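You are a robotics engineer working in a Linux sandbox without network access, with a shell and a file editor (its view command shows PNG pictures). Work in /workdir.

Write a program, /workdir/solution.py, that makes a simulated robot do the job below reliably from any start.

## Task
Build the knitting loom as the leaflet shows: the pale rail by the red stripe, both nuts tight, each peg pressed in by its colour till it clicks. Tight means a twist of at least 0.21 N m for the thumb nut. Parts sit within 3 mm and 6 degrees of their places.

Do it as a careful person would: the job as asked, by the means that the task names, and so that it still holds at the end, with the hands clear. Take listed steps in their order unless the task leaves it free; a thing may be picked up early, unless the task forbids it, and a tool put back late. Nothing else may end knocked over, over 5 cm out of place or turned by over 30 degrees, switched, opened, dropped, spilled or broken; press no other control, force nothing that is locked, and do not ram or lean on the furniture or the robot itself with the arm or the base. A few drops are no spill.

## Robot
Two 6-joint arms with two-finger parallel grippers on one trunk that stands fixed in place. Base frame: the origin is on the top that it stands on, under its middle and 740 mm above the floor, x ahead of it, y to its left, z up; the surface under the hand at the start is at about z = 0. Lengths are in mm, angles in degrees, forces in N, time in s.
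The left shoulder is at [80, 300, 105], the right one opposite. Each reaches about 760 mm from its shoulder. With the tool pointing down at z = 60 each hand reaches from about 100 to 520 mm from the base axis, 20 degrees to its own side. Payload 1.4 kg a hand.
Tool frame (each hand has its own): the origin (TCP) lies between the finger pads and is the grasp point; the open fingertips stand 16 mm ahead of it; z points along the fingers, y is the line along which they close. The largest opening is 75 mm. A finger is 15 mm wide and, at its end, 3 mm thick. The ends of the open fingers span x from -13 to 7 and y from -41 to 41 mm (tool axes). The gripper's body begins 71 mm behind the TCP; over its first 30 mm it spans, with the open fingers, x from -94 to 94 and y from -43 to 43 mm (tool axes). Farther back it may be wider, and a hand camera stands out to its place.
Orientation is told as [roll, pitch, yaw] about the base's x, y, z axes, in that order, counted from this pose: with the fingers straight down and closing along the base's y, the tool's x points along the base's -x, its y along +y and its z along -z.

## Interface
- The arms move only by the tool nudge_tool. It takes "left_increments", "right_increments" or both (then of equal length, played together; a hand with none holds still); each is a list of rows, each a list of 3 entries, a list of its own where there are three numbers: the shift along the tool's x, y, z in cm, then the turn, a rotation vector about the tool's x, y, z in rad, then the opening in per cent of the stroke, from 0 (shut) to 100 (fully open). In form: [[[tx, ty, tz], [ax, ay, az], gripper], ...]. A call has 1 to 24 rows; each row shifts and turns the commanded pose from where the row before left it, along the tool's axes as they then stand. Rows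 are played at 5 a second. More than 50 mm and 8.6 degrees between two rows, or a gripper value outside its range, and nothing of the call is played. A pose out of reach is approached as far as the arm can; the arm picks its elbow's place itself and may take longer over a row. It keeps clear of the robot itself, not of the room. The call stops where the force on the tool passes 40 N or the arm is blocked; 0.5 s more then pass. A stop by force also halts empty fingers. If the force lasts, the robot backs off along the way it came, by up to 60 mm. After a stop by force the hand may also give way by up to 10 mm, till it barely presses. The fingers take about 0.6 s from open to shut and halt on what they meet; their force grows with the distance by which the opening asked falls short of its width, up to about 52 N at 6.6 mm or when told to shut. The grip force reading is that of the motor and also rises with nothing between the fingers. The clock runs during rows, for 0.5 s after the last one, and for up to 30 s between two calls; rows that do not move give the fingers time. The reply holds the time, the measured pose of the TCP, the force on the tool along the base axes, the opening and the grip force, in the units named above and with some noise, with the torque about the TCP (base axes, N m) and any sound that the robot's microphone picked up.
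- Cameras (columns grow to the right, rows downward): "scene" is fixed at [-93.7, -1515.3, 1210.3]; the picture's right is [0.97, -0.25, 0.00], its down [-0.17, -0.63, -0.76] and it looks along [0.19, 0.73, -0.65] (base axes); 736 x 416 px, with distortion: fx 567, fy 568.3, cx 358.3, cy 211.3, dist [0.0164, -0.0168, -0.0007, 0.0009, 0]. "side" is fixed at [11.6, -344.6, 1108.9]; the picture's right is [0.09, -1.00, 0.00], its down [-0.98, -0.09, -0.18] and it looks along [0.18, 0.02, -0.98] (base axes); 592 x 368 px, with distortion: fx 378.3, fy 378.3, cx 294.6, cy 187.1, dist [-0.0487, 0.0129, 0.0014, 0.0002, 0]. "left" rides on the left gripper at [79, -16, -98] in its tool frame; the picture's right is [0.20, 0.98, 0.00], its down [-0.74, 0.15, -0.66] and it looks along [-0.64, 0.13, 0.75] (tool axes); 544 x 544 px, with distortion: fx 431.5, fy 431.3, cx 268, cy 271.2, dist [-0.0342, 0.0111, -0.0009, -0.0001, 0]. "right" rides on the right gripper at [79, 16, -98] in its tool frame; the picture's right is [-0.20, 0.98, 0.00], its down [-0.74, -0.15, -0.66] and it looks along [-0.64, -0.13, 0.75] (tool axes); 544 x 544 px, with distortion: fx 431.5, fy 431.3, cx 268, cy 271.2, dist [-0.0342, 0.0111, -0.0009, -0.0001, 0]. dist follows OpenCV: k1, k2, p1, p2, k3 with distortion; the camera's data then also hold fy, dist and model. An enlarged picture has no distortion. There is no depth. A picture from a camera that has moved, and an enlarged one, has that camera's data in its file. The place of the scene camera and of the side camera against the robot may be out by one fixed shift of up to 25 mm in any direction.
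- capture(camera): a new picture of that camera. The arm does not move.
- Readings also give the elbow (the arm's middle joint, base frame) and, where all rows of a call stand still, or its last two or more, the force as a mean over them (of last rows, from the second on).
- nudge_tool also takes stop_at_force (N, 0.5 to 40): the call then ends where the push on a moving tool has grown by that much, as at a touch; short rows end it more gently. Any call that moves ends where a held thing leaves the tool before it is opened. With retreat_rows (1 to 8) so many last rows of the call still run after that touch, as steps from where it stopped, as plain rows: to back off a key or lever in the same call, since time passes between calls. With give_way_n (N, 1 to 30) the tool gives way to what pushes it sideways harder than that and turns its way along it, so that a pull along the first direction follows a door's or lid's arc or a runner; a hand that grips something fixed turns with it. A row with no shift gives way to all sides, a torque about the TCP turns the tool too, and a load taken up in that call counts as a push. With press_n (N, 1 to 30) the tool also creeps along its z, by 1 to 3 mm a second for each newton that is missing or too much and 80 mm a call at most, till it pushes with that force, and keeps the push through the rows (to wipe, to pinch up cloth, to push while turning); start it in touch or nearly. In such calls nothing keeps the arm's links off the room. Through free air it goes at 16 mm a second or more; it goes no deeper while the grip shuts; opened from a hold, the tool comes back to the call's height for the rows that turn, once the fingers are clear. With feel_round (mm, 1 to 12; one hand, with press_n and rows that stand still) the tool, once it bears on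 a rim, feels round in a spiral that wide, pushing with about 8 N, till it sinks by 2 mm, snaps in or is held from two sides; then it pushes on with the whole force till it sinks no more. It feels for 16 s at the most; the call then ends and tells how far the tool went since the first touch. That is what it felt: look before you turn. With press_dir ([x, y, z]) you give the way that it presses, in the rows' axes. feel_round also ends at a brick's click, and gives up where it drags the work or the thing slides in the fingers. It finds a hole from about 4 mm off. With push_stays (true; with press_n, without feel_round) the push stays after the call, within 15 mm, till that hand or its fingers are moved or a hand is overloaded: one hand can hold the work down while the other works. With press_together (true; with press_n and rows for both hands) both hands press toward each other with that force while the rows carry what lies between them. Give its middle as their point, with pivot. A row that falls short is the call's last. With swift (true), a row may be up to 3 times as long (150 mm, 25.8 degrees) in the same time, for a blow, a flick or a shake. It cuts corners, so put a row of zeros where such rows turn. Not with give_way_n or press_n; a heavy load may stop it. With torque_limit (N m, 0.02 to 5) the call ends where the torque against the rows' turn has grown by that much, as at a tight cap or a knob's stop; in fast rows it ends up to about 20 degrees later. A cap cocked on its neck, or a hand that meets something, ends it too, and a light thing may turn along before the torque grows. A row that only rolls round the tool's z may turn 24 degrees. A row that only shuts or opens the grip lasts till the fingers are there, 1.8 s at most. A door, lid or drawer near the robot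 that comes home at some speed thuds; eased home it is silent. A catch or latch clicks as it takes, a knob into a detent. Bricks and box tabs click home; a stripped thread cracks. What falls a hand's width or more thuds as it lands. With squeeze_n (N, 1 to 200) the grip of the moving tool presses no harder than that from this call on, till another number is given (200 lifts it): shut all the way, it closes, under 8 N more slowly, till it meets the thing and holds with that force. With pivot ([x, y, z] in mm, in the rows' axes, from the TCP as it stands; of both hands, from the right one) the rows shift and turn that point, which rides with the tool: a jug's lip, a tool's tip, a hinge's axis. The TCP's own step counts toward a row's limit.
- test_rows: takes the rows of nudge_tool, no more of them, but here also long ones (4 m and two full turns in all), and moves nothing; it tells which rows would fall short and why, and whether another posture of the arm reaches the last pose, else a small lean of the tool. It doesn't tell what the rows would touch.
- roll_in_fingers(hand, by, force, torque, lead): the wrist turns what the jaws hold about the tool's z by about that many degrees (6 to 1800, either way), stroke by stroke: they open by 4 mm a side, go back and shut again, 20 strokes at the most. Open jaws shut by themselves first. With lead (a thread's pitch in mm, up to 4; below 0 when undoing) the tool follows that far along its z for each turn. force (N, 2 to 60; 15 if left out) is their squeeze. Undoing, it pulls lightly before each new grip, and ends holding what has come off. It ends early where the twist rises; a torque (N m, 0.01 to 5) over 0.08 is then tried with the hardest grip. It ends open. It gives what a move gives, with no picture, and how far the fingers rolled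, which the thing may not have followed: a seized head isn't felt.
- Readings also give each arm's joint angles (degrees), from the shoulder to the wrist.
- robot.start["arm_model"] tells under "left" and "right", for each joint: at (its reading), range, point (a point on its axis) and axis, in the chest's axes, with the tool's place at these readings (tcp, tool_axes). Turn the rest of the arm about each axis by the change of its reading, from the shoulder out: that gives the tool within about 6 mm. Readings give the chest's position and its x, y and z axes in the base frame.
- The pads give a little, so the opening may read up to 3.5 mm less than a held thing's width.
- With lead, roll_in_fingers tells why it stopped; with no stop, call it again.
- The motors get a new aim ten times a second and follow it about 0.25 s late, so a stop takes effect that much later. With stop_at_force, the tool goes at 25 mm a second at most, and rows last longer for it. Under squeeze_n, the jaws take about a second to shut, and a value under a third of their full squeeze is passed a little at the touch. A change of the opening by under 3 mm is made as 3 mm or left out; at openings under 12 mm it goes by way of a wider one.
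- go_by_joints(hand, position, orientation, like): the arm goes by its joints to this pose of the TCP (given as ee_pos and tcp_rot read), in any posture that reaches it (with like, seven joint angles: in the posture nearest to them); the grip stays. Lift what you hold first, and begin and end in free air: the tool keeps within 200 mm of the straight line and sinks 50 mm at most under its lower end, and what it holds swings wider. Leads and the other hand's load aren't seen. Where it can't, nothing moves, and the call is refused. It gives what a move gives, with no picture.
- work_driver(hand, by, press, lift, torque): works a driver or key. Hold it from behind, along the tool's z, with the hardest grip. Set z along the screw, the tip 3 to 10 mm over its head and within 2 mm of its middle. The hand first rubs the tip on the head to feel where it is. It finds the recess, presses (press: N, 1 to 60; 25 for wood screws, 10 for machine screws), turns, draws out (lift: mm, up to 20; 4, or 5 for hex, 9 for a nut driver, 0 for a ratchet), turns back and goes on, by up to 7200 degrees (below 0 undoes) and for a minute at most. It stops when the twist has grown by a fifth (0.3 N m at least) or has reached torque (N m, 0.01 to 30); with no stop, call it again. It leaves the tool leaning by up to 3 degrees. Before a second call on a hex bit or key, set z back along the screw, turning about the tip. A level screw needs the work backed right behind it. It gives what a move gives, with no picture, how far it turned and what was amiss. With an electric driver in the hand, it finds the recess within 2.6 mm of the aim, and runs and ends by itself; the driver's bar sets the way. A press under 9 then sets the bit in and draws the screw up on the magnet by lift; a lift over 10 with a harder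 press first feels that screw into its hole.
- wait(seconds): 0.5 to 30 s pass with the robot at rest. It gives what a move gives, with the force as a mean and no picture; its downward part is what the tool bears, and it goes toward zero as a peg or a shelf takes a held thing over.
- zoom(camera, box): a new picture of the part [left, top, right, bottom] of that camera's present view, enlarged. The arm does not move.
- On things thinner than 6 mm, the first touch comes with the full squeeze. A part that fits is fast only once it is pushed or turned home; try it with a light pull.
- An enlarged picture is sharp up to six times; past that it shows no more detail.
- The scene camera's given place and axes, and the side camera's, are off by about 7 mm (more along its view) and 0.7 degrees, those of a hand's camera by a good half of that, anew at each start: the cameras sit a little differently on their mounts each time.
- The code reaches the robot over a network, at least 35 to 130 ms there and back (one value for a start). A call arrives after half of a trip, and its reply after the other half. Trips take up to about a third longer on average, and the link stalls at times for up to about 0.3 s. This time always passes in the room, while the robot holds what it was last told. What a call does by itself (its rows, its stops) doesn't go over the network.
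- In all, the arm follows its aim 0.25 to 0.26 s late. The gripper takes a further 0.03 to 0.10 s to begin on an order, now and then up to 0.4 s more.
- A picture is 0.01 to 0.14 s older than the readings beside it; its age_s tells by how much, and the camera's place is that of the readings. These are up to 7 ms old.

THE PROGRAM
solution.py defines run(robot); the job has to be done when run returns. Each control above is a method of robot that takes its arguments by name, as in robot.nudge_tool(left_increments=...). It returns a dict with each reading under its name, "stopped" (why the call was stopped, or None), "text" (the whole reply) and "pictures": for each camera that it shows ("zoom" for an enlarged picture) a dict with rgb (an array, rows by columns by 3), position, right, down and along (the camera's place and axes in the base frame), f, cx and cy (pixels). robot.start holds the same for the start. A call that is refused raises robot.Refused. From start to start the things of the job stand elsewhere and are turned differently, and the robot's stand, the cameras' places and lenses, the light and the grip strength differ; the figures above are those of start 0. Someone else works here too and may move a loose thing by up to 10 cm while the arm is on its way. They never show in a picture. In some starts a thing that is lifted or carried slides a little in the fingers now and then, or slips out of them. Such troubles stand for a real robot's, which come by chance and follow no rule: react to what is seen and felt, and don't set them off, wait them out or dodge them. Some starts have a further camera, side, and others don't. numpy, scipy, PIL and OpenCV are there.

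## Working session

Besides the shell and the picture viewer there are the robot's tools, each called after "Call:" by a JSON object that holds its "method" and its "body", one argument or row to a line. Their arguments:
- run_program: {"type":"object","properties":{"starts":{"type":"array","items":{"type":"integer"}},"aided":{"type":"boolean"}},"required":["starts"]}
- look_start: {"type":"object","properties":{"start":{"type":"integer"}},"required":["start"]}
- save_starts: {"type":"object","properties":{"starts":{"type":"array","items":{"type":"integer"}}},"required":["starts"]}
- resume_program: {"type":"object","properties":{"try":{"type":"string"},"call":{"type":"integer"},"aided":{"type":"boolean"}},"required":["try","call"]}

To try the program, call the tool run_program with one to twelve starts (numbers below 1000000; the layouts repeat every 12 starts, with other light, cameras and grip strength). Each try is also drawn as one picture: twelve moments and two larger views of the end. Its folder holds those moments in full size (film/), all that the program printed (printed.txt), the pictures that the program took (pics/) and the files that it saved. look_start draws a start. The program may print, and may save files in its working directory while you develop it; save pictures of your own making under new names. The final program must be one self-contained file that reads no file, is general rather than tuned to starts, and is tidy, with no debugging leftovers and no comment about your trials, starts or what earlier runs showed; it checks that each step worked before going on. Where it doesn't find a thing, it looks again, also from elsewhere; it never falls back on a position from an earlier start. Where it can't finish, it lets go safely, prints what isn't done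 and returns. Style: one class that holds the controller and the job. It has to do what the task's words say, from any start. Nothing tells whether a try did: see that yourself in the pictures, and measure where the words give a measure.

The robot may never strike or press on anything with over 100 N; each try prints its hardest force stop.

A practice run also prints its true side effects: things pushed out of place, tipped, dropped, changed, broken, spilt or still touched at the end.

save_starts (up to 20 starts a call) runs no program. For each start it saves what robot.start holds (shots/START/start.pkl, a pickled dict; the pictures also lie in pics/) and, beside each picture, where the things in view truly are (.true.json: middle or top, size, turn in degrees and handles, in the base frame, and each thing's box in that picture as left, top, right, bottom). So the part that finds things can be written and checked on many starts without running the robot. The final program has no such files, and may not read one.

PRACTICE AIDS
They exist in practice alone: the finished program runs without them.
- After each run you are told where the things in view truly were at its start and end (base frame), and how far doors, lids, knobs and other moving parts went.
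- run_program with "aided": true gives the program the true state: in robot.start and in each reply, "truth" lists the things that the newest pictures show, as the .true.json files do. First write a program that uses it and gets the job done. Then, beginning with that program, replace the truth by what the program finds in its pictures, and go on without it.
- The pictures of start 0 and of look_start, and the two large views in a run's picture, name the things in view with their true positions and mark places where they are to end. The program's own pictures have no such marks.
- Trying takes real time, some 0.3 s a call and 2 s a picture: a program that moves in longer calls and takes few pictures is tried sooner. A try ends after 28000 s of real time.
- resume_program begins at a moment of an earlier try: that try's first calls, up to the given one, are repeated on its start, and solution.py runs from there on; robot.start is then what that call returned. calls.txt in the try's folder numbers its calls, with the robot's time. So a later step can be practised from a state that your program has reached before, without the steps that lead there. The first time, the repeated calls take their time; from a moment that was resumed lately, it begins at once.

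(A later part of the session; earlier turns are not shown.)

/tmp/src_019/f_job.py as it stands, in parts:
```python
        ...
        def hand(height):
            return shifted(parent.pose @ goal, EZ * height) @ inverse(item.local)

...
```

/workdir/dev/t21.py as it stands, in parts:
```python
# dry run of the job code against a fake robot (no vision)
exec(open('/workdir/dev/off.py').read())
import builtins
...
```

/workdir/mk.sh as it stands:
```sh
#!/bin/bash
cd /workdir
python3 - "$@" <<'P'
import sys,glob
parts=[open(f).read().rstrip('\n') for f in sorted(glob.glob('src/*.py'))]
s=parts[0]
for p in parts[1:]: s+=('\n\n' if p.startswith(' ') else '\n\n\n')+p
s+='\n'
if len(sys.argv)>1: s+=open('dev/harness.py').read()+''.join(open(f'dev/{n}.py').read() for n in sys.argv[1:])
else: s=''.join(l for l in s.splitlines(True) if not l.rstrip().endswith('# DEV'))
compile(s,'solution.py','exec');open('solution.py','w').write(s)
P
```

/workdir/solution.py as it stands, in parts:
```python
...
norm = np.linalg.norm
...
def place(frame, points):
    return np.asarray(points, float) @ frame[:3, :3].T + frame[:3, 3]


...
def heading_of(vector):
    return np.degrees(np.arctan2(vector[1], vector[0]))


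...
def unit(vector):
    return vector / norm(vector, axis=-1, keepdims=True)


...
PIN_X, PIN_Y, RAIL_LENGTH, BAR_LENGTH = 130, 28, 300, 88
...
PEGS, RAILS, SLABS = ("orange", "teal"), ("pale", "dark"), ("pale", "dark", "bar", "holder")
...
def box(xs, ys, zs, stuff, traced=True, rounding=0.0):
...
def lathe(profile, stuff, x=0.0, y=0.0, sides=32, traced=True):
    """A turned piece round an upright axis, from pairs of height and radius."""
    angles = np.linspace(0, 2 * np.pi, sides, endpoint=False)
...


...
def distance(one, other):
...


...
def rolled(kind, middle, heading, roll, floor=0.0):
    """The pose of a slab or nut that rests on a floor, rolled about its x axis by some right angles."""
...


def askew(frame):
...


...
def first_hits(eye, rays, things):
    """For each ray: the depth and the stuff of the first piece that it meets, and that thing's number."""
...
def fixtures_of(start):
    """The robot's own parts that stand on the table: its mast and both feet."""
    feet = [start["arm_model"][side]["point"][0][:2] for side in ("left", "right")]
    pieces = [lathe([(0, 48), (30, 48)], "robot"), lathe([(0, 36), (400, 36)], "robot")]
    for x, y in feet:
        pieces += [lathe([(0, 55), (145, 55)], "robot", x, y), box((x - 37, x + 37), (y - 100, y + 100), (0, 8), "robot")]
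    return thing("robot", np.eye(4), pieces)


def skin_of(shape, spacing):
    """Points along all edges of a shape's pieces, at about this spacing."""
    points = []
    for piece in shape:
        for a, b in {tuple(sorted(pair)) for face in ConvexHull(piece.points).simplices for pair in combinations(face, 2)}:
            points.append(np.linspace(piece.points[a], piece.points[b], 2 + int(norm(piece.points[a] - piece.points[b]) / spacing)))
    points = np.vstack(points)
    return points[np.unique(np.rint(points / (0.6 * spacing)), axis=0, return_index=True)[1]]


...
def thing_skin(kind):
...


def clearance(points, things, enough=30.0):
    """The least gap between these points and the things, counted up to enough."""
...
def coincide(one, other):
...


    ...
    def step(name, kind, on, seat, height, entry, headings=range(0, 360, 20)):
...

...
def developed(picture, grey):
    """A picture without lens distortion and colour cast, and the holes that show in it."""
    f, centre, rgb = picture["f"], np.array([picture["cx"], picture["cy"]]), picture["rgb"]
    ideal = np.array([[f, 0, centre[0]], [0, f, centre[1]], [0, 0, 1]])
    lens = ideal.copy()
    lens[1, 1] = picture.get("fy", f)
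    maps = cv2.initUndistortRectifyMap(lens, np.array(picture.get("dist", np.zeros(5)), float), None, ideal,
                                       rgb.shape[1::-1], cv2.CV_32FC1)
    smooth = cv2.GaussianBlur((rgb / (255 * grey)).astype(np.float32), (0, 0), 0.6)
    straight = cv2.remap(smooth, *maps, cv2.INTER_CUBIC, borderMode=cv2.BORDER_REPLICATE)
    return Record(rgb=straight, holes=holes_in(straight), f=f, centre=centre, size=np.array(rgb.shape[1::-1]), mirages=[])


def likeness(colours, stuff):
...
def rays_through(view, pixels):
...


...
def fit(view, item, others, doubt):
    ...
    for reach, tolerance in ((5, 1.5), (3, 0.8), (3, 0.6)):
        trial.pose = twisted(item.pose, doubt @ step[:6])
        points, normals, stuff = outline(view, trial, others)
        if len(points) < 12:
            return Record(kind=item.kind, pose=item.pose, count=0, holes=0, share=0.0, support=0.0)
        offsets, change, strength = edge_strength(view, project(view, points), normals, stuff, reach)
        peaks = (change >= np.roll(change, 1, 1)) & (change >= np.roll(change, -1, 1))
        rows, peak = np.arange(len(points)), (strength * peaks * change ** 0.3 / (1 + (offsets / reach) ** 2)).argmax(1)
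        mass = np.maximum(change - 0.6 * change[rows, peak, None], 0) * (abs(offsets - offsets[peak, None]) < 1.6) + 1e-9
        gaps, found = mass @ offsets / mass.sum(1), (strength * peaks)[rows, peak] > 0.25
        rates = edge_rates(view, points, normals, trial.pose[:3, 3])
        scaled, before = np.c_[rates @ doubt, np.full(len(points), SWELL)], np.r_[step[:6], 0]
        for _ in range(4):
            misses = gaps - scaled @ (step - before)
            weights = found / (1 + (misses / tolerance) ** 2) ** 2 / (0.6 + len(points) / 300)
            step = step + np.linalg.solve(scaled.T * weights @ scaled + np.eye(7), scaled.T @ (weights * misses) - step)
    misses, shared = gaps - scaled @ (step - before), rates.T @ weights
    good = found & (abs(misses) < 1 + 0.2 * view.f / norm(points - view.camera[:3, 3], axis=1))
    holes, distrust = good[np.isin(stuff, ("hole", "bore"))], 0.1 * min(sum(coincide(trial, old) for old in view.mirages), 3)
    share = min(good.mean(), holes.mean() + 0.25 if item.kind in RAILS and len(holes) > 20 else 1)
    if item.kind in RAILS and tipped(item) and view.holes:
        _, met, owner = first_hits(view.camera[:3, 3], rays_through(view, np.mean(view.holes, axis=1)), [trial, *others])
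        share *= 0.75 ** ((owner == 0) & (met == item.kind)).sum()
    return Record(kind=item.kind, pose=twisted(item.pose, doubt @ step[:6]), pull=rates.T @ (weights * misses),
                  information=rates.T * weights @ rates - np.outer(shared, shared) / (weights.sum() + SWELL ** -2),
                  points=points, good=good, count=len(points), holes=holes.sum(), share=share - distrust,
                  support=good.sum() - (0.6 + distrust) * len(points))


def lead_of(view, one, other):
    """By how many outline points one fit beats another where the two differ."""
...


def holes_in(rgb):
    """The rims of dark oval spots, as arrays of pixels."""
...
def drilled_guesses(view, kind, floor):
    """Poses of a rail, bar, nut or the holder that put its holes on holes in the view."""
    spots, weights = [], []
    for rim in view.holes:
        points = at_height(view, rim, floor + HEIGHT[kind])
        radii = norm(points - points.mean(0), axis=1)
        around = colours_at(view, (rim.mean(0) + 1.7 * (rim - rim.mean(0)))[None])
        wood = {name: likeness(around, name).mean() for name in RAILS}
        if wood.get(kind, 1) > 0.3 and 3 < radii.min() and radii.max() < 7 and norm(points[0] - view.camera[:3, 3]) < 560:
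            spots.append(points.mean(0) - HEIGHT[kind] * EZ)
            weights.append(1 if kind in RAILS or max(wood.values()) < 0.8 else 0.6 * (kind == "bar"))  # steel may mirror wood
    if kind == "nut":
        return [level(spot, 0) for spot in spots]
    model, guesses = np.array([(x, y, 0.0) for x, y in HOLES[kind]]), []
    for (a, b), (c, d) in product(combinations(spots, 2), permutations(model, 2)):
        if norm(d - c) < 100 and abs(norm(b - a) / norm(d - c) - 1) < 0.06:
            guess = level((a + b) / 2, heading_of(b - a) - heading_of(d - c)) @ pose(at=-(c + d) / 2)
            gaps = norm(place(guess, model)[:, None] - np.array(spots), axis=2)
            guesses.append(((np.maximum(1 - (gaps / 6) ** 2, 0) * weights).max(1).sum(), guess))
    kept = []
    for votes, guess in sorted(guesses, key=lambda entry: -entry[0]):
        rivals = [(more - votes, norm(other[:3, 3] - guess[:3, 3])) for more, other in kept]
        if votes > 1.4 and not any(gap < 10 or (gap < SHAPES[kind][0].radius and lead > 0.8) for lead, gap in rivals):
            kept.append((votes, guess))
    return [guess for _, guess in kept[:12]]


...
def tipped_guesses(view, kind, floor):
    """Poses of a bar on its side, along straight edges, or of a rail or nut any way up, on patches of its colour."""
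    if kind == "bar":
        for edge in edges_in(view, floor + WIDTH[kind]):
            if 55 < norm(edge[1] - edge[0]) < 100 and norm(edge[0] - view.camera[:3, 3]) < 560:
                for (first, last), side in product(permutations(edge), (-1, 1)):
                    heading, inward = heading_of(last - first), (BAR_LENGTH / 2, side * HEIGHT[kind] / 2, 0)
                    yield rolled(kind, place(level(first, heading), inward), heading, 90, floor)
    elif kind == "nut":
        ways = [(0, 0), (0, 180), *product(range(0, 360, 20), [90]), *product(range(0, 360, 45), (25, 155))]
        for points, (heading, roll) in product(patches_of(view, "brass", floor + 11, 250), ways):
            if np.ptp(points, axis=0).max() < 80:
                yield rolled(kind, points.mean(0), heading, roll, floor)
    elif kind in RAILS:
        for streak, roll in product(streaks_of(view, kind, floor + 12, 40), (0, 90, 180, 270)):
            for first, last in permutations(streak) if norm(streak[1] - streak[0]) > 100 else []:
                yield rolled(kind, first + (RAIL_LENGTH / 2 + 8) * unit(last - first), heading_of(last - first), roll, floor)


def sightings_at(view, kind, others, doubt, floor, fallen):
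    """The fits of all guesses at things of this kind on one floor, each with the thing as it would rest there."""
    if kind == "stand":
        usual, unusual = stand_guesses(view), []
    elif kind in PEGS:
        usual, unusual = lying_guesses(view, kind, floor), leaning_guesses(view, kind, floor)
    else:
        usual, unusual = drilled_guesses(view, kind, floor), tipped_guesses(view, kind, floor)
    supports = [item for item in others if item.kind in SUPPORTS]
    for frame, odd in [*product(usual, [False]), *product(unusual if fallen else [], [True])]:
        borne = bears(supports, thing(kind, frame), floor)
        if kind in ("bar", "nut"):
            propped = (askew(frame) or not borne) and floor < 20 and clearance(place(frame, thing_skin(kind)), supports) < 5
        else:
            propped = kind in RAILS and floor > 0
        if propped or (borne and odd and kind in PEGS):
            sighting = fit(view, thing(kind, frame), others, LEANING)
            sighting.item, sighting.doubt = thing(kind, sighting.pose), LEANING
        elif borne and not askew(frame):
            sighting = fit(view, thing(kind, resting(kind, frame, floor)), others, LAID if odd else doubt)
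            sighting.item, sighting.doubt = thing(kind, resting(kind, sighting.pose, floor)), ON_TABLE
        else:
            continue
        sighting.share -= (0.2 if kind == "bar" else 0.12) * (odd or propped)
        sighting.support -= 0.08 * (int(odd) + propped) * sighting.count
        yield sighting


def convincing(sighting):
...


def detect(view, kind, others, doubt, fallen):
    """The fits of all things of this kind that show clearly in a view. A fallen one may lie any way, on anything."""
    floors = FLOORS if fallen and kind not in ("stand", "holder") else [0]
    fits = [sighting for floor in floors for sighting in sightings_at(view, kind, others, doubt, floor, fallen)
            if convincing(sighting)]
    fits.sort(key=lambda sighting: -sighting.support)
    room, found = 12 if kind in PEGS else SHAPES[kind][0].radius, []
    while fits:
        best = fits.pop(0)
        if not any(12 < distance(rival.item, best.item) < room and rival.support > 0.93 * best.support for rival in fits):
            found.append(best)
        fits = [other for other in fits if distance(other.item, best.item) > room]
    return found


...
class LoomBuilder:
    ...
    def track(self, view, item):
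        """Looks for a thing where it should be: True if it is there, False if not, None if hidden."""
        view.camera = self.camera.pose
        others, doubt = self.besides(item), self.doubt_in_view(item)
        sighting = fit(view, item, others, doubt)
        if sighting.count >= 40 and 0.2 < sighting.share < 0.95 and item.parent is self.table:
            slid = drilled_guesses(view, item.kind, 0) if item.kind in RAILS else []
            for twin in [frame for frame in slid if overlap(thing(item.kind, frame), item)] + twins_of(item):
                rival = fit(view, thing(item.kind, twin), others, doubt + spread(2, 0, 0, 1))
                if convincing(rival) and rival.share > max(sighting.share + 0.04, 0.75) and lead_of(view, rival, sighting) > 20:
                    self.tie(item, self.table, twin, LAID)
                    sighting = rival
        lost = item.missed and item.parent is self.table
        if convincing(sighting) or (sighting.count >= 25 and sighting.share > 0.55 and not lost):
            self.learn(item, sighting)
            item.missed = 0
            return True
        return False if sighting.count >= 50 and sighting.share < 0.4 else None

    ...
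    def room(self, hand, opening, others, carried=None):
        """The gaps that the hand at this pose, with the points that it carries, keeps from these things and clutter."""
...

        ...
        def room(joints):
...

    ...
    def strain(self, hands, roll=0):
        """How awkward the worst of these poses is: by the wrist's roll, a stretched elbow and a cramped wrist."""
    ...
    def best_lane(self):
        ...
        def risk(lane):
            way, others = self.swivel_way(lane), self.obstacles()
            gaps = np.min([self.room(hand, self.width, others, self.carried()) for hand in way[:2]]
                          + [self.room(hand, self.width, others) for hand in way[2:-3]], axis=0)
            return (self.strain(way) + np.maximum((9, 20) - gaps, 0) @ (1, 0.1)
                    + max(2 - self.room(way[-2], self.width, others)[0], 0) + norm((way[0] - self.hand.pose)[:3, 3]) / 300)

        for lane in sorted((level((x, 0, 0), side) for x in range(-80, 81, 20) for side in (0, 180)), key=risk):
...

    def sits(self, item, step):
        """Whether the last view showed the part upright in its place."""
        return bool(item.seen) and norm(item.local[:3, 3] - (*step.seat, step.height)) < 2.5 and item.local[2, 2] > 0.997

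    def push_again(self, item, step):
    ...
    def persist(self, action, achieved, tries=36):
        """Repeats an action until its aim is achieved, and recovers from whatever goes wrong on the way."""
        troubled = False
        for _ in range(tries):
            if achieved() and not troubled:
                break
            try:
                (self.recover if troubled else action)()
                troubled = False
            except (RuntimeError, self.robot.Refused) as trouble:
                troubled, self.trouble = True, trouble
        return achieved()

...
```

```bash
cd /workdir && rm -rf /tmp/src_035b && cp -r src /tmp/src_035b && python3 - <<'P'
import sys
sys.path.insert(0,'/workdir/dev'); from ed import sub
sub('a_geo',
'''        pieces += [lathe([(0, 55), (145, 55)], "robot", x, y), box((x - 37, x + 37), (y - 100, y + 100), (0, 8), "robot")]
''','''        pieces += [lathe([(0, 55), (145, 55)], "robot", x, y),
                   box((x - 37, x + 37), (y - 100, y + 100), (0, 8), "robot")]
''',
'''        for a, b in {tuple(sorted(pair)) for face in ConvexHull(piece.points).simplices for pair in combinations(face, 2)}:
            points.append(np.linspace(piece.points[a], piece.points[b], 2 + int(norm(piece.points[a] - piece.points[b]) / spacing)))
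''','''        faces = ConvexHull(piece.points).simplices
        for edge in {tuple(sorted(pair)) for face in faces for pair in combinations(face, 2)}:
            first, last = piece.points[list(edge)]
            points.append(np.linspace(first, last, 2 + int(norm(first - last) / spacing)))
''')
sub('b_vis',
'''    return Record(rgb=straight, holes=holes_in(straight), f=f, centre=centre, size=np.array(rgb.shape[1::-1]), mirages=[])
''','''    return Record(rgb=straight, holes=holes_in(straight), f=f, centre=centre, size=np.array(rgb.shape[1::-1]),
                  mirages=[])
''',
'''        mass = np.maximum(change - 0.6 * change[rows, peak, None], 0) * (abs(offsets - offsets[peak, None]) < 1.6) + 1e-9
''','''        at_peak = abs(offsets - offsets[peak, None]) < 1.6
        mass = np.maximum(change - 0.6 * change[rows, peak, None], 0) * at_peak + 1e-9
''',
'''    holes, distrust = good[np.isin(stuff, ("hole", "bore"))], 0.1 * min(sum(coincide(trial, old) for old in view.mirages), 3)
''','''    holes = good[np.isin(stuff, ("hole", "bore"))]
    distrust = 0.1 * min(sum(coincide(trial, old) for old in view.mirages), 3)
''',
'''        _, met, owner = first_hits(view.camera[:3, 3], rays_through(view, np.mean(view.holes, axis=1)), [trial, *others])
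''','''        rays = rays_through(view, np.mean(view.holes, axis=1))
        _, met, owner = first_hits(view.camera[:3, 3], rays, [trial, *others])
''',
'''        if wood.get(kind, 1) > 0.3 and 3 < radii.min() and radii.max() < 7 and norm(points[0] - view.camera[:3, 3]) < 560:
''','''        near = norm(points[0] - view.camera[:3, 3]) < 560
        if near and wood.get(kind, 1) > 0.3 and 3 < radii.min() and radii.max() < 7:
''',
'''            weights.append(1 if kind in RAILS or max(wood.values()) < 0.8 else 0.6 * (kind == "bar"))  # steel may mirror wood
''','''            mirrored = 0.6 * (kind == "bar")  # steel may mirror wood
            weights.append(1 if kind in RAILS or max(wood.values()) < 0.8 else mirrored)
''',
'''                yield rolled(kind, first + (RAIL_LENGTH / 2 + 8) * unit(last - first), heading_of(last - first), roll, floor)
''','''                middle = first + (RAIL_LENGTH / 2 + 8) * unit(last - first)
                yield rolled(kind, middle, heading_of(last - first), roll, floor)
''',
'''            propped = (askew(frame) or not borne) and floor < 20 and clearance(place(frame, thing_skin(kind)), supports) < 5
''','''            propped = ((askew(frame) or not borne) and floor < 20
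                       and clearance(place(frame, thing_skin(kind)), supports) < 5)
''',
'''        if not any(12 < distance(rival.item, best.item) < room and rival.support > 0.93 * best.support for rival in fits):
''','''        rivals = [other for other in fits if 12 < distance(other.item, best.item) < room]
        if not any(rival.support > 0.93 * best.support for rival in rivals):
''')
sub('c_est',
'''                if convincing(rival) and rival.share > max(sighting.share + 0.04, 0.75) and lead_of(view, rival, sighting) > 20:
''','''                better = convincing(rival) and rival.share > max(sighting.share + 0.04, 0.75)
                if better and lead_of(view, rival, sighting) > 20:
''')
sub('e_plan',
'''            return (self.strain(way) + np.maximum((9, 20) - gaps, 0) @ (1, 0.1)
                    + max(2 - self.room(way[-2], self.width, others)[0], 0) + norm((way[0] - self.hand.pose)[:3, 3]) / 300)
''','''            squeeze = np.maximum((9, 20) - gaps, 0) @ (1, 0.1) + max(2 - self.room(way[-2], self.width, others)[0], 0)
            return self.strain(way) + squeeze + norm((way[0] - self.hand.pose)[:3, 3]) / 300
''')
sub('f_job',
'''    def sits(self, item, step):
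''','''    @staticmethod
    def sits(item, step):
''',
'''        return bool(item.seen) and norm(item.local[:3, 3] - (*step.seat, step.height)) < 2.5 and item.local[2, 2] > 0.997
''','''        off = norm(item.local[:3, 3] - (*step.seat, step.height))
        return bool(item.seen) and off < 2.5 and item.local[2, 2] > 0.997
''',
'''            except (RuntimeError, self.robot.Refused) as trouble:
''','''            except (RuntimeError, ValueError, LookupError, self.robot.Refused) as trouble:
''')
P
./mk.sh && awk 'length>120' solution.py | wc -l; grep -n "DEV" src/*.py | head -40; cat dev/t21.py; ls
```

```text
0
src/b_vis.py:212:                  stuff=stuff, misses=misses, normals=normals, swell=step[6] * SWELL, found=found,  # DEV
src/c_est.py:26:        self.lens.rgb = None  # DEV
src/c_est.py:101:        if surprise > 12: note('surprise', item.kind, item.parent.kind if item is not self.hand else '', surprise, sighting.count, sighting.share, twist_between(item.pose, sighting.pose) * DEG)  # DEV
src/c_est.py:150:                    note('TWIN', item.kind, sighting.count, sighting.share, rival.count, rival.share, lead_of(view, rival, sighting), roll_of(twin))  # DEV
src/c_est.py:153:        self.trace(view, item, sighting)  # DEV
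src/c_est.py:185:            self.trace(view, found, sighting, "new")  # DEV
src/d_mov.py:13:        self.record(view)  # DEV
src/d_mov.py:26:            view.fits = []  # DEV
src/d_mov.py:31:            self.record(view)  # DEV
src/d_mov.py:35:        note('survey', {k: len(self.all_of(k)) for k in COUNT})  # DEV
src/e_plan.py:125:        note('place risk', best.risk)  # DEV
src/f_job.py:59:        note('pick', item.kind, middle_of(item), choice.risk, grip)  # DEV
src/f_job.py:76:        note('at grip', twist_between(hand_on(item, grip), self.hand.pose) * DEG, self.reply['right_force'])  # DEV
src/f_job.py:93:        note('held', self.width, place(choice.item.local, choice.grip.spot), choice.item.local[:3, 2])  # DEV
src/f_job.py:108:        note('put down', hand[:3, 3])  # DEV
src/f_job.py:122:        note('swivel', lane[:3, 3], head, peg.local[:3, 2])  # DEV
src/f_job.py:127:            note(' sw', twist_between(hand, self.hand.pose) * DEG, self.width, self.reply['right_force'])  # DEV
src/f_job.py:132:        note('swivelled', self.width, place(peg.local, EZ * PEG_HEAD), peg.local[:3, 2])  # DEV
src/f_job.py:151:                note('in', step.kind, self.off(goal), self.push - free)  # DEV
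src/f_job.py:165:            note('  press', height, self.off(goal), aside @ self.hand.pose[:3, :3], self.push)  # DEV
src/f_job.py:179:            note('attempt', attempt, (goal.parent.pose @ (goal.local - centred))[:3, 3] @ self.hand.pose[:3, :2])  # DEV
src/f_job.py:206:                note('down', self.off(goal), self.push)  # DEV
src/f_job.py:216:        note('left', step.kind, item.fast, item.seen, twist_between(goal.local, item.local) * DEG)  # DEV
src/f_job.py:277:            note('nut', nut.seen, nut.local[:3, 3], twist_between(self.hand_round(nut, -SWEEP), self.hand.pose) * DEG)  # DEV
src/f_job.py:305:        note('twists', idle, np.array(twists[first:]))  # DEV
src/f_job.py:371:            note('=='); self.snap()  # DEV
src/f_job.py:376:                note('TROUBLE', trouble)  # DEV
src/f_job.py:390:            note('STEP', step.name)  # DEV
# dry run of the job code against a fake robot (no vision)
exec(open('/workdir/dev/off.py').read())
import builtins
class Fake:
    class Refused(Exception): pass
    def __init__(s,L): s.L=L;s.cmd=L.sent.copy();s.n=0;s.w=75;s.turn=0;s.snapped=set()
    def test_rows(s,**k): return {'text':'ok'}
    def nudge_tool(s,right_increments,**k):
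        L=s.L;s.n+=1;text=''
        assert 1<=len(right_increments)<=24
        for t,a,g in right_increments:
            f=3 if k.get('swift') else 1
            assert norm(t)<=5*f and norm(a)<=0.15*f+1e-3,(t,a)
            assert 0<=g<=100
            s.cmd=s.cmd@pose(turn(a),10*np.array(t))
        tip=place(L.hand.pose,EZ*GRIP_DEPTH);near=L.held or min([t for t in L.things if t.kind not in('stand','holder')],key=lambda t:norm(middle_of(t)-tip)-20*(t.kind in PEGS))
        if g>0: s.w=g*.75
        elif not L.held: s.w=(near.tried[-1].width if near.tried else 29.5)-.8
        tq=0.08
        if near.kind=='nut' and near.seat and g==0 and near.local[2,3]<70.1: tq=0.5
        if L.held and L.held.kind in PEGS and 40<L.held.pose[2,3]<45 and L.held.pose[2,2]>.99 and id(L.held) not in s.snapped and any('press_home'==f.name for f in _tb.extract_stack()): text='snap';s.snapped.add(id(L.held))
        q=joints_at(L.arm,s.cmd,L.aim)
        return {'right_ee_pos':s.cmd[:3,3],'right_tcp_rot':Rotation.from_matrix(s.cmd[:3,:3]@DOWN).as_euler('xyz',degrees=True),'right_joint angles':np.insert(q,2,0),'right_width':s.w,'right_force':[0,0,0],'right_torque':[0,0,tq],'text':text,'stopped':None}
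def look(self,kinds=(),close=None):
    for t in self.things: t.seen=True
LoomBuilder.left_joints=lambda s:np.array(FOLDED);LoomBuilder.look=look;LoomBuilder.survey=lambda s:None;LoomBuilder.snap=lambda s:None
def note(*a):
    if a[0] in('TROUBLE','put down') or (a[0]=='pick' and a[3]>6): print('  ',*a[:4])
for s in sys.argv[1:]:
    L=state(s,48);del L.hindrance;L.robot=Fake(L);L.trouble=None;L.mishaps=0;t0=time.time();L.build();print(s,L.robot.n,round(time.time()-t0))
dev
mk.sh
mont.py
nt.sh
ov.sh
pics
res.sh
runs
shots
solution.py
src
start0
tb.sh
truth.py
v
```

```bash
cd /workdir && ./mk.sh full && timeout 500 python3 dev/t21.py 035_start200 2>&1 | tail -8; ./mk.sh && cp solution.py /tmp/final_036.py && tail -5 solution.py && md5sum solution.py; df -h /workdir | tail -1
```

```text
Traceback (most recent call last):
  File "/workdir/dev/t21.py", line 30, in <module>
    L=state(s,48);del L.hindrance;L.robot=Fake(L);L.trouble=None;L.mishaps=0;t0=time.time();L.build();print(s,L.robot.n,round(time.time()-t0))
  File "<string>", line 18, in state
FileNotFoundError: [Errno 2] No such file or directory: '/workdir/runs/035_start200/state_0048.pk'
        print(f"Not done: {', '.join(undone)}. The last trouble: {self.trouble}." if undone else "The loom is built.")


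def run(robot):
    LoomBuilder(robot).build()
73a51015ad1fee55ed7ca7de49cfe57c  solution.py
/dev/vda        252G  7.1G   75G   9% /
```

```bash
cd /workdir && ls runs/035_start200 | head -8; ./mk.sh full && timeout 500 python3 dev/t21.py 031_start170 2>&1 | tail -8; ./mk.sh && md5sum solution.py
```

```text
calls.txt
film.png
log.pkl
notes.txt
ov_0049_001.jpg
ov_0049_002.jpg
ov_0049_003.jpg
ov_0049_004.jpg
   put down [ 334.93 -481.22   17.04]
   put down [ 144.81 -649.2    17.48]
The loom is built.
031_start170 654 57
73a51015ad1fee55ed7ca7de49cfe57c  solution.py
```

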